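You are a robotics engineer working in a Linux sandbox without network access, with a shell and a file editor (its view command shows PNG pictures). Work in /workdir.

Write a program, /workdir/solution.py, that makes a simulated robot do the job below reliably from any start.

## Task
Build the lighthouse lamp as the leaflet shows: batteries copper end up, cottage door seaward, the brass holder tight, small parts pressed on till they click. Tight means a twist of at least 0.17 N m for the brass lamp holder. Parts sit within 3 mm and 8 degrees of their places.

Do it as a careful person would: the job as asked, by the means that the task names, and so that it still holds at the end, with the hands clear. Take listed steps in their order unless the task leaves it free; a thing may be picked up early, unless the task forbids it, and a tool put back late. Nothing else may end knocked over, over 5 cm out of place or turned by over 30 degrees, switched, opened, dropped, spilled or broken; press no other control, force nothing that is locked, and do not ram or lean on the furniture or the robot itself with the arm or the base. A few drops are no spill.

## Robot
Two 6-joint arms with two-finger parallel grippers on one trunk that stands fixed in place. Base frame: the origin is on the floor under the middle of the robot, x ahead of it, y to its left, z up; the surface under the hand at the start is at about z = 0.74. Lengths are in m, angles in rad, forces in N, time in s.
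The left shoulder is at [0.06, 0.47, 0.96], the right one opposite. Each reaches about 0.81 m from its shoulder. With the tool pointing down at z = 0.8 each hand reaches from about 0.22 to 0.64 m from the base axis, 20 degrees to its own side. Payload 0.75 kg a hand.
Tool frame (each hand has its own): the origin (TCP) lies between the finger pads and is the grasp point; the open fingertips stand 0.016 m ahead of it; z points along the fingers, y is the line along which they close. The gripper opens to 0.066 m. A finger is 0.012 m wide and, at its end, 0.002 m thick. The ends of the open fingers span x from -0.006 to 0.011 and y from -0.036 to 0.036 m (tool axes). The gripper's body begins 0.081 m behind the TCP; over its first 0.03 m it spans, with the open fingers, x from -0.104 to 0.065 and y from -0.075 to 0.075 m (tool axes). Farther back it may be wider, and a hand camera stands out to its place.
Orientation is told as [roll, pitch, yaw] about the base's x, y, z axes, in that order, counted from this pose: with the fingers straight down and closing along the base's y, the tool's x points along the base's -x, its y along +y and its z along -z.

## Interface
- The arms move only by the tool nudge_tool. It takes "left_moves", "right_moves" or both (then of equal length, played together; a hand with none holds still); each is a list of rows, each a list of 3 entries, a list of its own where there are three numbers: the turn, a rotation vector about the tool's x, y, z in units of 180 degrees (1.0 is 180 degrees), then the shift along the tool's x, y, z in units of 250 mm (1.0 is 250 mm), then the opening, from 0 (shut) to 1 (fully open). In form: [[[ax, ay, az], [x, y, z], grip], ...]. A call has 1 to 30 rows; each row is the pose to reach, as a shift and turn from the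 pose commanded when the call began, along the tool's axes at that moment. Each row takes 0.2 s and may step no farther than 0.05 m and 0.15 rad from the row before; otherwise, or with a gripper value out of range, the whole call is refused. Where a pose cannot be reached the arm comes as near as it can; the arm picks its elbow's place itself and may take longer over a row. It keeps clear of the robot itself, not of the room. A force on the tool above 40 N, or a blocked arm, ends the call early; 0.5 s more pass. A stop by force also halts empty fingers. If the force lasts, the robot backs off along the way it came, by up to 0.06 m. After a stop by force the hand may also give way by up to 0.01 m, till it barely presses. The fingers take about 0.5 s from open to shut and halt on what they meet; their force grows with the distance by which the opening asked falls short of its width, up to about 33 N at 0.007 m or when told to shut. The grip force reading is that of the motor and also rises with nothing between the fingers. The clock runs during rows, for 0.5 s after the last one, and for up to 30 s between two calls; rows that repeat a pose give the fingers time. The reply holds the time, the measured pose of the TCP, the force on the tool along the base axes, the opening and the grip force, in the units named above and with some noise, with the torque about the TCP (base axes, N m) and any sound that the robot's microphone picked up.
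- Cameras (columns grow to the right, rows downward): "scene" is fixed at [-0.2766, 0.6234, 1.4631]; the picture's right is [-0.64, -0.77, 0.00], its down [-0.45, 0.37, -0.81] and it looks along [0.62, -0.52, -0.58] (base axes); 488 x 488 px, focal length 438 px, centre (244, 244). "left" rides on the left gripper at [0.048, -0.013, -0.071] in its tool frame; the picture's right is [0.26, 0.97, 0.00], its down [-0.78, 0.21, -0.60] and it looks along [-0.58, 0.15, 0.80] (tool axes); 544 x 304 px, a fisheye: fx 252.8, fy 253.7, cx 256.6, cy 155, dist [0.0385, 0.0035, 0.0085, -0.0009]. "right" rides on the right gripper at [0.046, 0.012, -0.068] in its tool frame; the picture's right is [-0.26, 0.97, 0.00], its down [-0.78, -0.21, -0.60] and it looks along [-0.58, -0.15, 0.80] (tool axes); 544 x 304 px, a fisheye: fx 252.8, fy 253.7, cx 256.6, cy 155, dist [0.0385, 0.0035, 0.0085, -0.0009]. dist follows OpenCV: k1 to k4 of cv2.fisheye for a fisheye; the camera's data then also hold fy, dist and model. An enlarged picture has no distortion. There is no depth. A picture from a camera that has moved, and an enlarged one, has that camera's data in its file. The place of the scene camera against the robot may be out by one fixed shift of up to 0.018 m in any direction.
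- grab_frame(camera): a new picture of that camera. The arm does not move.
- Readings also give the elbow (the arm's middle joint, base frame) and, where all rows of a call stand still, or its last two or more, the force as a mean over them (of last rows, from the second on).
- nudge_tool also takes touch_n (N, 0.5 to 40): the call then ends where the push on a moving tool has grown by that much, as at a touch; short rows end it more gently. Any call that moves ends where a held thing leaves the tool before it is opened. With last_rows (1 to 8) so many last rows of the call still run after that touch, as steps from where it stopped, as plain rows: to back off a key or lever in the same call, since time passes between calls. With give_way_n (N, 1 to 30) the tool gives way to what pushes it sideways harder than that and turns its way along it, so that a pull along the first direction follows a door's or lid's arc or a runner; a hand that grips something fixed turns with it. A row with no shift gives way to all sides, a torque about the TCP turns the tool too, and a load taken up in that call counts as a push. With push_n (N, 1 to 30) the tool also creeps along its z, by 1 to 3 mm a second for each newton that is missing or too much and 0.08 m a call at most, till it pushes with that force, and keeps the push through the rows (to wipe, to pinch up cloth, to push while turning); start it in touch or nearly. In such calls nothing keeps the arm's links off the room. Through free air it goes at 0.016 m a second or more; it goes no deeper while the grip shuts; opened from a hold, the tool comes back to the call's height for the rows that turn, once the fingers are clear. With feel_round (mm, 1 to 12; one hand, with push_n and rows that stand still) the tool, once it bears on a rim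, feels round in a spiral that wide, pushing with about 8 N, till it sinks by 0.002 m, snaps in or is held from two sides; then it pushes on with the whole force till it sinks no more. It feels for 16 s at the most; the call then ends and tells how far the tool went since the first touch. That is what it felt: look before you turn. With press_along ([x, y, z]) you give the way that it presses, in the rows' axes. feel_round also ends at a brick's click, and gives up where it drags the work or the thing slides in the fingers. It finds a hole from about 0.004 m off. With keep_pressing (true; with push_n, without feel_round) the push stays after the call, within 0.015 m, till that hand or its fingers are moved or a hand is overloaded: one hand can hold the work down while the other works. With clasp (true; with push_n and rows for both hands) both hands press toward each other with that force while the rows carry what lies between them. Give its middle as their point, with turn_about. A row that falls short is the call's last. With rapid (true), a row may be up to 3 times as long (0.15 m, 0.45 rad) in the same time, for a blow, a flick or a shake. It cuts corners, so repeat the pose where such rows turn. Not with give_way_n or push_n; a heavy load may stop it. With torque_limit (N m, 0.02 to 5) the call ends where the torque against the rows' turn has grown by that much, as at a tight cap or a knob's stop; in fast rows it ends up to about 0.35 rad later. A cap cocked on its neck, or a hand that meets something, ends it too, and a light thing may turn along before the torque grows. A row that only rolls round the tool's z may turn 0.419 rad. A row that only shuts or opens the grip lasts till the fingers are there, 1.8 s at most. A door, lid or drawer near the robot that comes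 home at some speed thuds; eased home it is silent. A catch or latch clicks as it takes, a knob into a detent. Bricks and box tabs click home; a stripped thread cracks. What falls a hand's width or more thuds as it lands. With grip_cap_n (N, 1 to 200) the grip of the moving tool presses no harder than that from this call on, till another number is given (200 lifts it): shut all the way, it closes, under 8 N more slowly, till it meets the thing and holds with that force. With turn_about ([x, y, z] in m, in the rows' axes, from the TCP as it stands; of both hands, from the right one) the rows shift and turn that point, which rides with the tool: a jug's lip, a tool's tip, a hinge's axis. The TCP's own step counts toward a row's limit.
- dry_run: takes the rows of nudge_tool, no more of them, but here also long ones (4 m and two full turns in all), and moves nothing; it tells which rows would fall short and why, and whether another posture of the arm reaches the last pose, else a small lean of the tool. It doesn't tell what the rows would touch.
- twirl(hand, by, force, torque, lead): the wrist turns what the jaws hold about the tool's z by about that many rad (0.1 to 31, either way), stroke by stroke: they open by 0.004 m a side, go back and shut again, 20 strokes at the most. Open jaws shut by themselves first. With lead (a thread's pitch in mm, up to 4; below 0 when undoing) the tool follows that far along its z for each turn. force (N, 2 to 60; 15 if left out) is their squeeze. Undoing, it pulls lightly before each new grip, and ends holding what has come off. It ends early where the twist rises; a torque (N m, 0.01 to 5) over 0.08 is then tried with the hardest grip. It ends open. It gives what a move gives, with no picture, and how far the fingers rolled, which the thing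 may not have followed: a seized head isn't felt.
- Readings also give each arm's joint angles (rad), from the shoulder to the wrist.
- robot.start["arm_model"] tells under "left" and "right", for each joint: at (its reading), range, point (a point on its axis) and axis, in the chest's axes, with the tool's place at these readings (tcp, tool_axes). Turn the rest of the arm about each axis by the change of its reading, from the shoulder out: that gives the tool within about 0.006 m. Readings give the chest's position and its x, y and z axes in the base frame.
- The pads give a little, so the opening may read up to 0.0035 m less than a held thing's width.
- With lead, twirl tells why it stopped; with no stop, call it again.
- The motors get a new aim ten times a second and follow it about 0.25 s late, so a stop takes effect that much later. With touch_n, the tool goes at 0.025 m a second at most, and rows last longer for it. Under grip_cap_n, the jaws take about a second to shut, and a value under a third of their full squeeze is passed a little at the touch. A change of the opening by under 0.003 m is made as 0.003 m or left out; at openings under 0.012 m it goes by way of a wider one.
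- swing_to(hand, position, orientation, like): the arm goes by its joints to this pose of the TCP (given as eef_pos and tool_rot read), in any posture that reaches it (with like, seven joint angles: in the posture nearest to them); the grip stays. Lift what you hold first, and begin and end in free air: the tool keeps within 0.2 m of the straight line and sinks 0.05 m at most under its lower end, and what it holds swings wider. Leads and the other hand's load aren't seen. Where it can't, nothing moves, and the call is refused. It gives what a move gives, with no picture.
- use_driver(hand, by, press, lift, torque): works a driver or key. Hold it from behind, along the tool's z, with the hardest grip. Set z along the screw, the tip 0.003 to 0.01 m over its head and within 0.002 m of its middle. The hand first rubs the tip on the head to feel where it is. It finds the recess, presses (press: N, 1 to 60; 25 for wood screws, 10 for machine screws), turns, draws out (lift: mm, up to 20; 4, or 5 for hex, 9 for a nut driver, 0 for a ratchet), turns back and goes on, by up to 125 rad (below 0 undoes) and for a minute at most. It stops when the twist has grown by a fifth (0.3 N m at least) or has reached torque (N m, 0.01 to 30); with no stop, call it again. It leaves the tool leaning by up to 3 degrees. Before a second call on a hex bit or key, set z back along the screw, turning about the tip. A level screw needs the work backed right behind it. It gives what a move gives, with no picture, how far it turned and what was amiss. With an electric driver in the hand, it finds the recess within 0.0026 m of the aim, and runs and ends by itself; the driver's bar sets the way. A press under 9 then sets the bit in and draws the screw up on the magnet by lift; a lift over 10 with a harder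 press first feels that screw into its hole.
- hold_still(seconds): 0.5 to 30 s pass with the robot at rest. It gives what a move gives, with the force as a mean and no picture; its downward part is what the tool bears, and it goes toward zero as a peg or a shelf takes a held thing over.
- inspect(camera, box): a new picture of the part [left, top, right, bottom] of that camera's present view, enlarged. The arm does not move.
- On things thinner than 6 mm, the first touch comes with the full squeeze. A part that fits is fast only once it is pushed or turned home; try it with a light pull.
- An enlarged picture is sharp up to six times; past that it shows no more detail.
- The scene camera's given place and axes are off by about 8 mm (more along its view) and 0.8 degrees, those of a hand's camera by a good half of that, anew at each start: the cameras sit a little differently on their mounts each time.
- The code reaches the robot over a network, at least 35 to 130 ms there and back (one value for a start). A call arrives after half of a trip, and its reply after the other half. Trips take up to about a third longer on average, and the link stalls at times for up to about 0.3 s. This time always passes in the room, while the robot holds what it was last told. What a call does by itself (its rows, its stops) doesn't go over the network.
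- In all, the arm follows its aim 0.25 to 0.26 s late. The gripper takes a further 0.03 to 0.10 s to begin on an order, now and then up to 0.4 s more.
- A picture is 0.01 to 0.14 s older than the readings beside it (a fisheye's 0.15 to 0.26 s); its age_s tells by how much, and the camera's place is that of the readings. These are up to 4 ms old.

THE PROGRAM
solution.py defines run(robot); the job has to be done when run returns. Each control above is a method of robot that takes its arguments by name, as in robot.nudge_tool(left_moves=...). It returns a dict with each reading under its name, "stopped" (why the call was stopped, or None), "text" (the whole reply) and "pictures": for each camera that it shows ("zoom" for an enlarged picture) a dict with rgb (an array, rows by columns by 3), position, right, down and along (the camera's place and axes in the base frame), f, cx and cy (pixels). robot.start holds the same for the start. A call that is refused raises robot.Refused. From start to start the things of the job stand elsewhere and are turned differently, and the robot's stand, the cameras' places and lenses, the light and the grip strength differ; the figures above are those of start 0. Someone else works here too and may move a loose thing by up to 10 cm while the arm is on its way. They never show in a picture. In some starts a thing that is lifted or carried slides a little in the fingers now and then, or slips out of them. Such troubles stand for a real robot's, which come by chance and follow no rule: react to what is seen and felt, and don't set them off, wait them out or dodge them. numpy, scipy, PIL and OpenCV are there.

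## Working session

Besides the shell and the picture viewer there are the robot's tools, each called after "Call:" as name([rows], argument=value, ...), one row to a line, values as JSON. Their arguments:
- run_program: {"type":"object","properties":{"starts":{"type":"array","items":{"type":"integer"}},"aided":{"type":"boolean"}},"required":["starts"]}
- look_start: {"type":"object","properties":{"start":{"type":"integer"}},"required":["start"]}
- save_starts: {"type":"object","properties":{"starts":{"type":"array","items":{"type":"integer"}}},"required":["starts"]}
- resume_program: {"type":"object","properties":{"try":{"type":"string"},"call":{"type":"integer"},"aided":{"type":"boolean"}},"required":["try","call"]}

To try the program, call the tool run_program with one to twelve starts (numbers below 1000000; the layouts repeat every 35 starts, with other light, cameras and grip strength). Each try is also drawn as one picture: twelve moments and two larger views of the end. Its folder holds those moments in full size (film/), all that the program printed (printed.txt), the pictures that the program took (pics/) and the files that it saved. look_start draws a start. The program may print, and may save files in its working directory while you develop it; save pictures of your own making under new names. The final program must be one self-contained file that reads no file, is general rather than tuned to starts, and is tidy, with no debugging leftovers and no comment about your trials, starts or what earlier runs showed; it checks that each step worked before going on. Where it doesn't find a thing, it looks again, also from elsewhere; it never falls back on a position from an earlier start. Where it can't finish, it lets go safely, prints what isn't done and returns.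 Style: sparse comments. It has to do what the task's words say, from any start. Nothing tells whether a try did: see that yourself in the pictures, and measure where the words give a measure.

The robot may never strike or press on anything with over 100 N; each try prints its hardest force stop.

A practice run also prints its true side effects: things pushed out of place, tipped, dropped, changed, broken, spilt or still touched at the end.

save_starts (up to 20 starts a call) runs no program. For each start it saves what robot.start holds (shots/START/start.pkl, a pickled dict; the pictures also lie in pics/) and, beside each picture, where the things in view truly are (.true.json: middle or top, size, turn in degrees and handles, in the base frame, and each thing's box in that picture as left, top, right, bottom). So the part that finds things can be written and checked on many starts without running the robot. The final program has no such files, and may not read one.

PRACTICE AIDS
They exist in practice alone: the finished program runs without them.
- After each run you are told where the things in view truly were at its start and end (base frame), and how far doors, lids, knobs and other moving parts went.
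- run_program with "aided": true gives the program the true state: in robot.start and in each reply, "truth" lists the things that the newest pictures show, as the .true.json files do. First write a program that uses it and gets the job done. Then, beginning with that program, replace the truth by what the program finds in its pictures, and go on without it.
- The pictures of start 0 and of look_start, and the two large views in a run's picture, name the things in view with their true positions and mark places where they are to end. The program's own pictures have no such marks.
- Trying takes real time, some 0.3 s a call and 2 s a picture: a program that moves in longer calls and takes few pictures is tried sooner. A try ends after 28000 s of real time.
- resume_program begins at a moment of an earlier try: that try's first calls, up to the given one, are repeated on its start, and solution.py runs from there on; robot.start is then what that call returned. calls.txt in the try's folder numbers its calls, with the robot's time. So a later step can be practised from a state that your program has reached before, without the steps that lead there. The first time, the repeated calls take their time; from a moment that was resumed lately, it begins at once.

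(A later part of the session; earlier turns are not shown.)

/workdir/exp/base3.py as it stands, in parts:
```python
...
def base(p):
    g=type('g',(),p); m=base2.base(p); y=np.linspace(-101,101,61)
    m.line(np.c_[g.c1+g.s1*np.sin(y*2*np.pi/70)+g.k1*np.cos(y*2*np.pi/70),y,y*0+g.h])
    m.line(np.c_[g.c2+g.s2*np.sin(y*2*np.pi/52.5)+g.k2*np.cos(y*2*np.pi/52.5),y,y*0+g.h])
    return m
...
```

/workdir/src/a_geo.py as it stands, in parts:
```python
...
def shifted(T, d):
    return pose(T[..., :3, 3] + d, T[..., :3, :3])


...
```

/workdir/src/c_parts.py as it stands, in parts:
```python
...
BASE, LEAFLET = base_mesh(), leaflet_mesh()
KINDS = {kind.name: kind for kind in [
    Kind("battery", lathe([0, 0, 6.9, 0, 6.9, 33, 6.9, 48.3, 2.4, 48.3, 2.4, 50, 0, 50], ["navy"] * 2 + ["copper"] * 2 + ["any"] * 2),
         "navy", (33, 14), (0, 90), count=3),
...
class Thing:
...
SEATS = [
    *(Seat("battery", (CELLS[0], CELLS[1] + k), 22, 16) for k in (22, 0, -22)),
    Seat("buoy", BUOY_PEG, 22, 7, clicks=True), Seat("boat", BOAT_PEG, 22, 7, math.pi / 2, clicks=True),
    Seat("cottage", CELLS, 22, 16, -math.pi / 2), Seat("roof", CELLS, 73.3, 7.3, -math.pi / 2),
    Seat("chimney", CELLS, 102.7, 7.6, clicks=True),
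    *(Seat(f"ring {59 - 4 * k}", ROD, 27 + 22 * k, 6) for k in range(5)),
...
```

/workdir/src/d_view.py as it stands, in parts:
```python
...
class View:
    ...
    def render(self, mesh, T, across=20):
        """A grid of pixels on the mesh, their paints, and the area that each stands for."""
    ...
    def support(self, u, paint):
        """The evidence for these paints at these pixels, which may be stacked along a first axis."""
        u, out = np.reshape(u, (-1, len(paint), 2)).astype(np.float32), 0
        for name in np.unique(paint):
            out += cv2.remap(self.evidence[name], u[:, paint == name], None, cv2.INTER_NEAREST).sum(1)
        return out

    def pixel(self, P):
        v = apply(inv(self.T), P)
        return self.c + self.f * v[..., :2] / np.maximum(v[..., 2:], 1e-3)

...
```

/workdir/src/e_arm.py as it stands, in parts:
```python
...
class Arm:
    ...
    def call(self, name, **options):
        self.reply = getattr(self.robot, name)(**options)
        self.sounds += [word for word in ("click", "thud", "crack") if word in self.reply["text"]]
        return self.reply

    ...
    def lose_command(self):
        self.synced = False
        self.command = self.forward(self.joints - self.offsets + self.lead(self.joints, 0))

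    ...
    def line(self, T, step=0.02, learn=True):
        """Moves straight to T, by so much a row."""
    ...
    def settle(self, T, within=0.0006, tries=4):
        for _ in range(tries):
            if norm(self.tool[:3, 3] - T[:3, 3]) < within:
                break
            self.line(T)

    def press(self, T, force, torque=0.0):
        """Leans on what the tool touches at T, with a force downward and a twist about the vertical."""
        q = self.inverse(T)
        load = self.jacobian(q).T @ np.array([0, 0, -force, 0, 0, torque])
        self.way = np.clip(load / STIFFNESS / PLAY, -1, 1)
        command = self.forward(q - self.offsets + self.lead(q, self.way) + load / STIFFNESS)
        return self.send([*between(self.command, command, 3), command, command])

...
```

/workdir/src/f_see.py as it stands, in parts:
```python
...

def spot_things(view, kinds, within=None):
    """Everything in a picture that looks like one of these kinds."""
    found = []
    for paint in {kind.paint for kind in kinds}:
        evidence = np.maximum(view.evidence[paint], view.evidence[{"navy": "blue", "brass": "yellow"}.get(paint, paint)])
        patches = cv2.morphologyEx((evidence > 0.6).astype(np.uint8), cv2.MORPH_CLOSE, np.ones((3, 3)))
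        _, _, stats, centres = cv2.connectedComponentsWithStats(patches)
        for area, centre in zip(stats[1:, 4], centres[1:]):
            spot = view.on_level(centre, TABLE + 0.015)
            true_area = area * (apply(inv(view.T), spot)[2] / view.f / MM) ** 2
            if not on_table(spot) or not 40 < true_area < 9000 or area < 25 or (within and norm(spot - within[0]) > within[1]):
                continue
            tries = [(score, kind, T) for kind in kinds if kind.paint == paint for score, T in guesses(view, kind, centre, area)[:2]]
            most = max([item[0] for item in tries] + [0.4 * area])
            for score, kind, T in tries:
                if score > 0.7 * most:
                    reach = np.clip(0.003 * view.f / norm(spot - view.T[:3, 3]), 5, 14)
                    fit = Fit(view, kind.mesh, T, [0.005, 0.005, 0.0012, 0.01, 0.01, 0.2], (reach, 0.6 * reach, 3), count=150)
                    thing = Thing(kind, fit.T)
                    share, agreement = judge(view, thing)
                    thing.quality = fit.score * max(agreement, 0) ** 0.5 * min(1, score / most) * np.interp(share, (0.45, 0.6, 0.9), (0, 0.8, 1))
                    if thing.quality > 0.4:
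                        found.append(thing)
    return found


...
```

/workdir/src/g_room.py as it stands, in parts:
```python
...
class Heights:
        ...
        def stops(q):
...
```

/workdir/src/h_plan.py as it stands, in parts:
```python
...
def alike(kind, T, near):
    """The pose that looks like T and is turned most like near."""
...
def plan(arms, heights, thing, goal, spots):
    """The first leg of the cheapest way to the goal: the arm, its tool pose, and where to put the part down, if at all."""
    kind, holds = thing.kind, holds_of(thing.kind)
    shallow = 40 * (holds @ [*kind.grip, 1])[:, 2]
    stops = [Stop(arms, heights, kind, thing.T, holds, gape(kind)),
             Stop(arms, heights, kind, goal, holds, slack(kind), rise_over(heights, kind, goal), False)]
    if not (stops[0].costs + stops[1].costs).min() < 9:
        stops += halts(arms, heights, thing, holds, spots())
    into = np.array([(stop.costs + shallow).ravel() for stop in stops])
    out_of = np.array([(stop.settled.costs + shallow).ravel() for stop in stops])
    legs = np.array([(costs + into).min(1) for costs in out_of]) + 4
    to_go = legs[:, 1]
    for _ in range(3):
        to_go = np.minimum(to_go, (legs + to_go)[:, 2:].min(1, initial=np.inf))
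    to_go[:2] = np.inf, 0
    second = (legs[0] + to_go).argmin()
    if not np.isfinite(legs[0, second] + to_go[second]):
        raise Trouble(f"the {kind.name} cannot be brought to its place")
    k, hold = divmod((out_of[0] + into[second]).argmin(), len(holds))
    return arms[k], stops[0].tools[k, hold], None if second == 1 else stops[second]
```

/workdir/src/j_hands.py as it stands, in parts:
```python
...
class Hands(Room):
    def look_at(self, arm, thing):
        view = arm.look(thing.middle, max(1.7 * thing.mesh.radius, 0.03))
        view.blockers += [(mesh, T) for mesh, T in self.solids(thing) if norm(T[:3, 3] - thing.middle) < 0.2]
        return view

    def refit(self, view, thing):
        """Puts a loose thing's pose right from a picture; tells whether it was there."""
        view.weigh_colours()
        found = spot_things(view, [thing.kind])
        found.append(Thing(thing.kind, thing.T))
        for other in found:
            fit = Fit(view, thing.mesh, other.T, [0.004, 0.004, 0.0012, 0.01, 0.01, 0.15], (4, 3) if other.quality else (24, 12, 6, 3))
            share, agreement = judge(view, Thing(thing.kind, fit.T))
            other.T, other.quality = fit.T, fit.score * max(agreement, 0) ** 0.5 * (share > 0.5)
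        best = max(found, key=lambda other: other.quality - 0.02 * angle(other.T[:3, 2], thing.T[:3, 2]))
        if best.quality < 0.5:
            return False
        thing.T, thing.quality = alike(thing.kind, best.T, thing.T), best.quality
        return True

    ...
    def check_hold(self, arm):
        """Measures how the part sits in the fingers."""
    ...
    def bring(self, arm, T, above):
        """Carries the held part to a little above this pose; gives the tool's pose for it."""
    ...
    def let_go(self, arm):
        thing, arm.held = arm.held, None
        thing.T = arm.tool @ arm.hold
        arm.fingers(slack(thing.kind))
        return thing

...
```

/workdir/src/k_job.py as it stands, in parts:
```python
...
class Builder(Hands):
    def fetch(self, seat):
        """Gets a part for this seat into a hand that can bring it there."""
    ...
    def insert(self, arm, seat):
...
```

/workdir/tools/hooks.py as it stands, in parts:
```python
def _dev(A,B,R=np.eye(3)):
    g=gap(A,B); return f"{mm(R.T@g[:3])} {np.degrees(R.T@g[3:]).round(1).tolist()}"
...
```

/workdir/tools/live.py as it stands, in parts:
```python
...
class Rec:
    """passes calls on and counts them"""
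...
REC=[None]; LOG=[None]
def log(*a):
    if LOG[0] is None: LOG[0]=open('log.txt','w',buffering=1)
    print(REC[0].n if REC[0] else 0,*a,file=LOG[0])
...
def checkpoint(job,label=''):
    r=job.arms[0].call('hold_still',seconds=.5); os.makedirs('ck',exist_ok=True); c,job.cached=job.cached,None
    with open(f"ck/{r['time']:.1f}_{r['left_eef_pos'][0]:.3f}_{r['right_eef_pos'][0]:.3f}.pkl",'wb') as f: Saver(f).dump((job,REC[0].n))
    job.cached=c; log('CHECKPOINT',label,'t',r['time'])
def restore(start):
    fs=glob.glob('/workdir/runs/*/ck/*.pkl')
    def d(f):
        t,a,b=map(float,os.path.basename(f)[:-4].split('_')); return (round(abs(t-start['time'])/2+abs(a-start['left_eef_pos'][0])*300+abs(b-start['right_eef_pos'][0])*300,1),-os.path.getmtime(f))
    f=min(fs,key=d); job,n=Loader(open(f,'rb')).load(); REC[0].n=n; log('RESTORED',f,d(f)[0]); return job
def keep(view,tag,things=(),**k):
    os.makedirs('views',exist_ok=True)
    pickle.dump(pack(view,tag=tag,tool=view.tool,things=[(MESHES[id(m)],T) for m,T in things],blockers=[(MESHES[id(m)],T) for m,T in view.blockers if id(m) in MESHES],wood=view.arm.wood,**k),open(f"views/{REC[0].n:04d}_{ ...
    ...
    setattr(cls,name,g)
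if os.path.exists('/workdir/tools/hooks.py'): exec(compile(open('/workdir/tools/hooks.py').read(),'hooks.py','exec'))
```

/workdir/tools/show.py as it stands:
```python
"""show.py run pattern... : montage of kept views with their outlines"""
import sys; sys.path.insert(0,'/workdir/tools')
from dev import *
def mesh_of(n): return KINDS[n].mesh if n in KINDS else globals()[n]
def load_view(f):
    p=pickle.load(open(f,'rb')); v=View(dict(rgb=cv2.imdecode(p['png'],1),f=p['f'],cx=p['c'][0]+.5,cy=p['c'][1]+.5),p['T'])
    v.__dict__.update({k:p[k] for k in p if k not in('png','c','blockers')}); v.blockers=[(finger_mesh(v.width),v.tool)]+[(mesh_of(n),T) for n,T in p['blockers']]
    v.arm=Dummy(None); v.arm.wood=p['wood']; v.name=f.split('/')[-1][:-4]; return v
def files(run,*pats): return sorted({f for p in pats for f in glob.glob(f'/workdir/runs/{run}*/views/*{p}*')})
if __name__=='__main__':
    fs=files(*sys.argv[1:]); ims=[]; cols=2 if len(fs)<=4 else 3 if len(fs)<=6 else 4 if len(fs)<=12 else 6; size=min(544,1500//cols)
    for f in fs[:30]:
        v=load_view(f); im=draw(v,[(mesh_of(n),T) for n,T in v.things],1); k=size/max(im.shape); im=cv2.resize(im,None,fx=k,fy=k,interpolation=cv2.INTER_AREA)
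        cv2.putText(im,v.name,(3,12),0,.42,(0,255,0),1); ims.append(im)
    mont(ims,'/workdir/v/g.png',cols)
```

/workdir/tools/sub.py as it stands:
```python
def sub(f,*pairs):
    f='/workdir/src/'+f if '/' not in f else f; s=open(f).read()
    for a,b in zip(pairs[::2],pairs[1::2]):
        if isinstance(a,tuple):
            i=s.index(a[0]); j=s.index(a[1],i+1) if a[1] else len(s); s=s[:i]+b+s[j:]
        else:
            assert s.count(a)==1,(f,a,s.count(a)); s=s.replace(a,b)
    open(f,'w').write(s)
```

```bash
cd /workdir; ls runs/018_start5; cat runs/018_start5/log.txt | cut -c1-200 | tail -60; ls start0/pics; ls v | head -50
```

```text
calls.txt
ck
film
film.png
log.txt
map.png
moves.pkl
pics
printed.txt
solution.py
views
81 base [464.6, 6.4] 0.014106619888878033 [[5.9, 0.0, -0.6, 26.4, 2.4, -2.7], [3.6, 1.7, -3.6, 18.5, -37.8, 98.2]] 150.50038814544678
81 ring 47:0.88 ring 51:0.92 chimney:0.92 battery:0.85 buoy:0.91 ring 43:0.87 roof:0.88 ring 59:0.88 cottage:0.97 bulb:0.81 dome:0.94 finial:0.93 ring 55:0.93 gallery:0.84 battery:0.82 holder:0.85 bat
82 CHECKPOINT  t 156.1
82 PLAN battery [498.0, -131.0, 764.0] 1 right lean 15 halt None 0.2s
86   refit battery True 0.82 [-1.0, 0.9, -0.2] [-0.2, 0.6, -0.0]
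91     line z 64.1 err [-0.4, -1.1, -1.1] [-0.2, 0.0, 0.2] [0.0, 0.0, -3.0]
92   hold 0.78 299 w 12.6 [1.0, -0.1, -0.7] [-1.2, -0.2, -2.8] at [4.4, -0.1, 5.3] lean 15
94   hold 0.8 302 w 12.6 [-0.0, 0.0, 0.1] [-0.3, 0.4, -0.8] at [4.4, -0.1, 5.4] lean 15
95     line z 80.4 err [-0.6, -2.4, -2.9] [-0.4, 0.2, -0.4] [-1.0, -1.0, 1.0]
96     line z 79.4 err [0.1, -0.1, -2.4] [-0.2, -0.0, 0.2] [-2.0, -2.0, 0.0]
97     line z 74.4 err [-1.1, -1.5, -2.6] [-0.2, 0.3, -0.1] [-3.0, -4.0, 0.0]
98     line z 69.4 err [-1.1, -1.8, -1.6] [-0.2, 0.4, -0.2] [-1.0, -2.0, 2.0]
99     line z 64.4 err [-0.9, -1.7, -0.9] [-0.2, 0.4, -0.2] [-2.0, -2.0, 1.0]
100     line z 61.4 err [-0.9, -1.5, -0.1] [-0.2, 0.4, -0.3] [-1.0, -1.0, 2.0]
101     press 5 z 61.3 err [-0.2, -1.0, 0.1] [0.1, 0.0, -0.0] [-0.0, -0.0, 9.0] w 12.6
102     press 10 z 61.4 err [-0.2, -1.1, 0.0] [0.1, 0.0, -0.0] [2.0, 2.0, 13.0] w 12.6
103     press 1 z 61.4 err [-0.1, 0.1, -0.1] [0.0, 0.0, -0.0] [2.0, 2.0, 4.0] w 12.6
106   SEATED battery 0.88 [-1.0, -1.0, -0.5] [-1.5, 1.8, 0.0] []
107 CHECKPOINT  t 200.7
107 PLAN battery [630.0, -30.0, 764.0] 0 right lean -45 halt None 0.1s
109   refit battery True 0.84 [-2.2, 0.3, 1.0] [0.3, 0.2, 0.0]
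115     line z 59.6 err [-1.7, 0.2, -1.3] [0.1, 0.1, 0.3] [6.0, 4.0, -3.0]
116   hold 0.78 266 w 12.8 [-0.4, 0.0, 0.8] [-1.2, -1.8, -1.4] at [2.3, 0.0, 6.8] lean -45
118   hold 0.81 267 w 12.8 [-0.2, -0.1, 0.3] [0.2, -0.1, -0.1] at [2.0, -0.0, 7.1] lean -47
119     line z 85.4 err [-2.0, -2.2, -3.4] [-0.5, 0.4, -0.1] [-1.0, -1.0, 1.0]
120   hold 0.76 251 w 12.8 [-0.0, 0.0, 0.0] [-0.5, 0.0, 0.2] at [2.0, 0.0, 7.1] lean -46
121     line z 77.4 err [2.1, 0.3, 2.0] [0.2, -0.3, 0.1] [-4.0, -2.0, 1.0]
122     line z 76.4 err [0.9, -1.3, -0.3] [-0.1, -0.1, -0.3] [0.0, 0.0, 0.0]
123     line z 71.4 err [-0.0, 0.1, 1.9] [-0.2, -0.0, -0.2] [-3.0, -3.0, 1.0]
124     line z 66.4 err [2.1, 2.6, 7.0] [0.4, -0.3, -0.1] [-5.0, -4.0, 5.0]
125     press 5 z 73.3 err [1.5, 0.8, -0.7] [0.4, -0.3, 0.0] [4.0, 2.0, 9.0] w 12.8
126     press 10 z 72.6 err [1.3, -0.8, -0.7] [-0.1, -0.4, 0.2] [1.0, 0.0, 14.0] w 12.6
127     press 1 z 71.9 err [-0.1, -0.2, -0.3] [0.0, -0.1, 0.0] [1.0, 1.0, 4.0] w 12.6
130   SEATED battery 0.31 [0.1, -2.2, 13.0] [-2.5, 3.5, -0.0] []
131 CHECKPOINT  t 241.5
131 PLAN battery [619.0, -169.0, 763.0] 1 right lean -15 halt None 0.1s
133   refit battery False 0.82 [0.0, 0.0, 0.0] [0.0, 0.0, 0.0]
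133 Traceback (most recent call last):
  File "solution.py", line 15, in run
    if seat not in job.built: job.insert(job.fetch(seat),seat); checkpoint(job)
                                         ~~~~~~~~~^^^^^^
  File "/workdir/src/k_job.py", line 12, in fetch
    self.pick(arm, thing, tool)
    ~~~~~~~~~^^^^^^^^^^^^^^^^^^
  File "/workdir/src/j_hands.py", line 51, in pick
    raise Trouble(f"the {kind.name} is not where it was")
live.Trouble: the battery is not where it was

000_left.json
000_left.png
000_right.json
000_right.png
000_scene.json
000_scene.png
a.png
b.png
basetex.png
c.png
cmd.py
f1.png
f2.png
fr.png
g.png
```

View /workdir/start0/pics/000_scene.png

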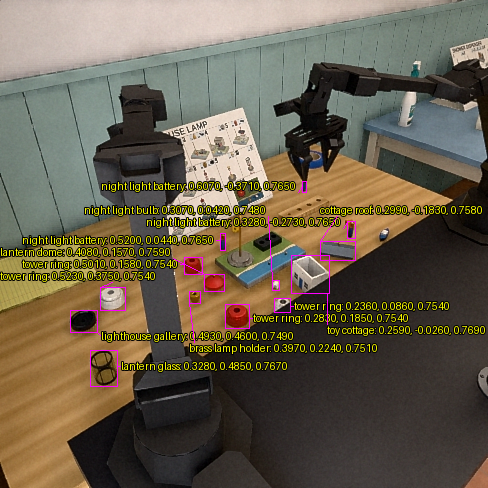

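```bash
cd /workdir; cat > /tmp/e.py <<'E'
import sys; sys.path.insert(0,'/workdir/tools')
from sub import sub
sub('c_parts.py','[0, 0, 6.9, 0, 6.9, 33, 6.9, 48.3, 2.4, 48.3, 2.4, 50, 0, 50]','[0, 0, 7, 0, 7, 33, 7, 48.3, 2.4, 48.3, 2.4, 50, 0, 50]')
sub('h_plan.py','''    into = np.array([(stop.costs + shallow).ravel() for stop in stops])
''','''    hidden = np.maximum(holds[:, 0, 2] + 0.2, 0) ** 2 * 12
    into = np.array([(stop.costs + shallow + hidden * (1 if stop is stops[1] else 0.3)).ravel() for stop in stops])
''')
sub('f_see.py','def spot_things(','''def slid(view, thing, reach):
    """The thing's pose, slid over the table to where its paints fit best."""
    u, paint, _ = view.render(thing.mesh, thing.T)
    if not len(u):
        return thing.T
    shifts = np.mgrid[-1:1:21j, -1:1:21j, 0:1].reshape(3, -1).T * reach
    score = view.support(u + (view.pixel(thing.middle + shifts) - view.pixel(thing.middle))[:, None], paint)
    return shifted(thing.T, shifts[score > score.max() - 0.02 * len(u)].mean(0))


def spot_things(''')
sub('j_hands.py','''        found.append(Thing(thing.kind, thing.T))
''','''        found += [Thing(thing.kind, thing.T), Thing(thing.kind, slid(view, thing, 0.012))]
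''')
E
python3 /tmp/e.py; cat > exp/feel.py <<'E'
import sys; sys.path.insert(0,'/workdir/tools')
from live import *
import traceback
def feel(arm,force,width):
    down=(arm.command[:3,:3].T@-UP).tolist()
    r=arm.call('nudge_tool',**{arm.hand+'_moves':[[[0,0,0],[0,0,0],arm.opening/OPEN]]*3},push_n=force,feel_round=width,press_along=down)
    arm.lose_command(); return r
def run(robot):
    REC[0]=rb=Rec(robot); t=time.time()
    try:
        job=restore(robot.start)
        for seat,off in zip(SEATS[:3],((0,0,0),(0.002,0,0),(0,-0.002,0))):
            arm=job.fetch(seat); goal=job.base@seat.T
            tool,rise=job.bring(arm,goal,seat.entry+.002)
            arm.settle(shifted(tool,UP*(seat.entry+.002)+off))
            t0=arm.reply['time']; t=time.time(); feel(arm,8,4); log('felt',arm.reply['time']-t0,time.time()-t,_dev(arm.tool@arm.hold,alike(seat.kind,goal,arm.tool@arm.hold)),arm.force)
            job.check_hold(arm); log('now',_dev(arm.tool@arm.hold,alike(seat.kind,goal,arm.tool@arm.hold)))
            arm.press(arm.tool,1)
            job.built[seat]=thing=job.let_go(arm)
            view=job.look_at(arm,thing); fit=Fit(view,thing.mesh,thing.T,[0.002]*3+[0.03]*3,(16,8,4,3)); thing.T=fit.T
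            log('seated',fit.score,_dev(fit.T,alike(seat.kind,goal,fit.T))); keep(view,'seated',[(thing.mesh,fit.T),(BASE,job.base)],base=job.base)
            arm.line(shifted(tool,UP*rise),.015); checkpoint(job)
    except Exception: log(traceback.format_exc()[-900:])
from live import _dev
E
cp exp/feel.py solution.py
```

```text
(no output)
```

Call:
resume_program(try="018", call=82)

```text
refused: try: one of 011_start6, 011_start4, 011_start5, 011_start7, 011_start8, 012_start5, 013_start5, 014_start5, 015_start5, 016_start5, 017_start5, 018_start5
```

Call:
resume_program(try="018_start5", call=82)

```text
start 5: the program ran to its end; ended at 319 s after 77 calls; force stops 0; side effects: none; picture: runs/019_start5/film.png
truly, at the start (base frame, m): tower ring middle [0.578, 0.216, 0.754], turned -131.0 degrees; tower ring middle [0.378, 0.156, 0.754], turned -157.0 degrees; tower ring middle [0.583, 0.453, 0.754], turned 66.0 degrees; tower ring middle [0.587, 0.07, 0.754], turned 157.0 degrees; tower ring middle [0.41, 0.391, 0.754], turned -137.0 degrees; night light battery middle [0.609, -0.176, 0.765], turned 6.0 degrees; night light battery middle [0.624, -0.037, 0.765], turned -112.0 degrees; night light battery middle [0.491, -0.137, 0.765], turned 5.0 degrees; lighthouse gallery middle [0.419, 0.28, 0.749], turned -107.0 degrees; lantern glass middle [0.577, 0.358, 0.767], turned 84.0 degrees; lantern dome middle [0.279, 0.259, 0.759], turned -160.0 degrees; toy cottage middle [0.312, -0.139, 0.769], turned 87.0 degrees; cottage roof middle [0.534, -0.438, 0.758], turned 163.0 degrees; brass lamp holder middle [0.356, -0.051, 0.751], turned 97.0 degrees; night light bulb middle [0.578, -0.062, 0.748], turned 15.0 degrees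; brass finial middle [0.25, 0.052, 0.747], turned 131.0 degrees
truly, at the end (base frame, m): tower ring middle [0.578, 0.216, 0.754], turned -131.0 degrees; tower ring middle [0.378, 0.156, 0.754], turned -157.0 degrees; tower ring middle [0.583, 0.453, 0.754], turned 66.0 degrees; tower ring middle [0.587, 0.07, 0.754], turned 157.0 degrees; tower ring middle [0.41, 0.391, 0.754], turned -137.0 degrees; night light battery middle [0.482, -0.072, 0.787], turned 104.0 degrees; night light battery middle [0.482, -0.05, 0.787], turned -73.0 degrees; night light battery middle [0.441, -0.045, 0.777], turned -89.0 degrees; lighthouse gallery middle [0.419, 0.28, 0.749], turned -107.0 degrees; lantern glass middle [0.577, 0.358, 0.767], turned 84.0 degrees; lantern dome middle [0.279, 0.259, 0.759], turned -160.0 degrees; toy cottage middle [0.312, -0.139, 0.769], turned 87.0 degrees; cottage roof middle [0.534, -0.438, 0.758], turned 163.0 degrees; brass lamp holder middle [0.356, -0.051, 0.751], turned 97.0 degrees; night light bulb middle [0.578, -0.062, 0.748], turned 15.0 degrees; brass finial middle [0.25, 0.052, 0.747], turned 131.0 degrees
```

```bash
cd /workdir; cat runs/019_start5/log.txt | cut -c1-330; ls runs/019_start5 runs/019_start5/film
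```

```text
82 RESTORED /workdir/runs/018_start5/ck/156.1_0.431_0.247.pkl 0.1
82 PLAN battery [498.0, -131.0, 764.0] 1 right lean 15 halt None 0.5s
86   refit battery True 0.82 [-0.9, 1.5, -1.4] [-0.4, 0.8, -0.0]
92     line z 62.8 err [0.3, -0.6, -0.2] [-0.0, -0.0, -0.0] [0.0, 0.0, -3.0]
93   hold 0.78 302 w 12.6 [0.7, -0.2, -1.3] [-0.8, -0.1, -2.6] at [4.2, -0.2, 4.5] lean 15
95   hold 0.82 314 w 12.6 [-0.0, 0.0, 0.1] [-0.2, 0.3, -0.5] at [4.1, -0.2, 4.5] lean 15
96     line z 78.5 err [-0.2, 0.5, 0.4] [0.0, -0.1, 0.2] [1.0, 0.0, 1.0]
97     line z 78.5 err [-1.5, -1.2, -2.4] [-0.2, 0.2, -0.2] [1.0, 1.0, 1.0]
98     line z 78.5 err [0.1, -0.1, -1.6] [0.0, -0.2, 0.2] [-0.0, -0.0, 0.0]
99     line z 78.5 err [-0.5, 0.9, -1.3] [0.1, -0.0, -0.1] [-4.0, -4.0, -0.0]
100     line z 78.5 err [0.5, -0.5, -1.1] [0.0, 0.0, -0.1] [-3.0, -3.0, -1.0]
101    REPLY nudge_tool None the right tool went since the first touch: [-0.0019, -0.0017, -0.0034]
101 felt 18.0 20.45377826690674 [2.3, 1.6, 11.8] [1.5, -1.4, -0.0] [0.02 0.37 8.46]
102   hold 0.82 318 w 12.6 [-0.3, -0.0, -3.5] [-0.2, -2.6, -0.5] at [3.8, -0.2, 1.1] lean 17
102 now [2.8, 2.2, 15.3] [3.5, -3.0, -0.0]
103     press 1 z 72.3 err [-0.5, -0.8, -0.3] [-0.1, 0.2, -0.1] [-1.0, 2.0, 11.0] w 12.6
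105 seated 0.21267361111111108 [1.9, 1.4, 15.3] [3.3, -3.7, -0.0]
107 CHECKPOINT  t 214.7
107 PLAN battery [630.0, -30.0, 764.0] 0 right lean 45 halt None 0.1s
110   refit battery True 0.95 [-0.4, 0.6, 0.6] [-0.6, 1.2, -0.0]
116     line z 67.3 err [0.7, -0.1, 1.8] [0.2, 0.1, -0.2] [7.0, 5.0, -3.0]
117   hold 0.9 317 w 12.8 [-0.1, -0.8, 1.0] [-0.3, 1.7, 0.8] at [-0.1, -0.8, 8.7] lean 44
119   hold 0.89 315 w 12.8 [0.2, 0.1, -0.3] [-0.5, -0.2, -0.5] at [0.1, -0.7, 8.4] lean 46
120     line z 86.9 err [-0.2, -1.2, 0.5] [-0.3, -0.1, -0.2] [-0.0, -0.0, 1.0]
121   hold 0.83 290 w 12.8 [-0.3, -0.2, 0.6] [0.4, 0.8, 1.2] at [-0.2, -0.9, 9.0] lean 46
122     line z 79.0 err [-0.8, 1.4, 2.4] [0.1, -0.1, 0.0] [1.0, 0.0, 1.0]
123     line z 79.0 err [-0.3, 1.2, 2.1] [0.0, -0.1, 0.3] [-4.0, -2.0, 1.0]
124     line z 79.0 err [-0.0, 0.7, 1.3] [-0.1, -0.2, 0.1] [0.0, 0.0, 1.0]
125     line z 79.0 err [-0.6, 0.5, 0.6] [-0.1, -0.1, 0.1] [1.0, 0.0, 1.0]
126     line z 79.0 err [-0.8, 0.1, -0.6] [-0.2, 0.0, 0.2] [-0.0, -0.0, 1.0]
127    REPLY nudge_tool None the right tool went since the first touch: [-0.0013, -0.0027, -0.0023]
127 felt 18.400000000000006 22.597432374954224 [-0.6, -1.2, -2.7] [1.0, 0.4, -0.0] [-0.92  1.63  8.62]
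128   hold 0.61 250 w 12.6 [1.0, 1.2, -5.0] [0.3, 1.0, -0.9] at [0.8, 0.3, 4.1] lean 48
128 now [-1.3, -6.1, -0.1] [-0.1, -0.4, -0.0]
129     press 1 z 58.2 err [-0.0, 0.2, 0.0] [-0.1, 0.1, -0.2] [-5.0, -4.0, 15.0] w 12.6
131 seated 0.9333333333333333 [-1.5, -5.4, -0.0] [-4.4, 0.7, -0.0]
133 CHECKPOINT  t 268.3
133 PLAN battery [619.0, -169.0, 763.0] 1 right lean 16 halt None 0.2s
136   refit battery True 0.82 [-1.9, 0.5, -0.6] [0.0, 1.1, -0.0]
142     line z 66.0 err [-0.5, 0.3, 0.2] [0.2, -0.2, -0.1] [1.0, 1.0, -2.0]
143   hold 0.78 303 w 12.6 [0.4, -0.3, -1.3] [0.5, -0.0, 2.2] at [4.0, -0.3, 5.8] lean 15
145   hold 0.76 288 w 12.6 [0.1, 0.0, -0.0] [0.4, 0.2, 1.3] at [4.1, -0.2, 5.8] lean 15
146     line z 87.7 err [-0.5, -0.8, -1.0] [-0.3, 0.1, -0.0] [1.0, 0.0, 1.0]
147   hold 0.75 287 w 12.6 [0.1, -0.0, -0.1] [0.2, 0.0, 0.5] at [4.1, -0.2, 5.7] lean 15
148     line z 79.6 err [-0.3, -0.2, -1.8] [0.0, 0.2, 0.1] [-1.0, -0.0, 1.0]
149     line z 79.6 err [-0.3, 0.6, 2.0] [0.3, -0.2, -0.1] [5.0, 5.0, -1.0]
150     line z 79.6 err [-0.7, 0.5, 0.9] [0.1, 0.0, -0.0] [-4.0, -3.0, 0.0]
151     line z 79.6 err [-0.4, 0.5, 0.9] [0.2, -0.1, -0.1] [-4.0, -3.0, 0.0]
152     line z 79.6 err [-0.5, 0.4, 0.4] [0.1, 0.0, 0.1] [-3.0, -3.0, 0.0]
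153    REPLY nudge_tool None the right tool went since the first touch: [-0.0028, 0.0001, -0.0042]
153 felt 17.599999999999966 22.035547018051147 [-1.1, 0.6, 11.0] [1.2, -0.7, -0.0] [-0.38  0.29  8.56]
154   hold 0.55 209 w 12.6 [-0.5, -0.1, 3.8] [1.5, 6.6, 0.8] at [3.7, -0.4, 9.5] lean 17
154 now [-0.5, -1.7, 7.7] [-5.5, -1.1, -0.0]
155     press 1 z 72.7 err [0.1, 0.2, -0.1] [0.1, -0.1, 0.3] [-1.0, 3.0, 12.0] w 12.6
157 seated 0.37757009345794396 [1.5, -0.9, 6.2] [-6.7, -4.6, 0.0]
159 CHECKPOINT  t 319.2
runs/019_start5:
calls.txt
ck
film
film.png
log.txt
moves.pkl
pics
printed.txt
solution.py
views

runs/019_start5/film:
00_0s.png
01_18s.png
02_30s.png
03_48s.png
04_85s.png
05_100s.png
06_124s.png
07_156s.png
08_190s.png
09_234s.png
10_277s.png
11_319s.png
```

```bash
cd /workdir; python3 tools/show.py 019 0095 0102 0105 0121 0128 0131 0147 0154 0157; cat runs/019_start5/calls.txt | sed -n 95,106p | cut -c1-250
```

```text
95 183.3 s inspect
96 185.4 s nudge_tool
97 186.8 s nudge_tool
98 188.2 s nudge_tool
99 189.6 s nudge_tool
100 191.0 s nudge_tool
101 209.0 s nudge_tool
102 209.0 s inspect
103 210.7 s nudge_tool
104 211.7 s nudge_tool
105 211.8 s inspect
106 213.6 s nudge_tool
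```

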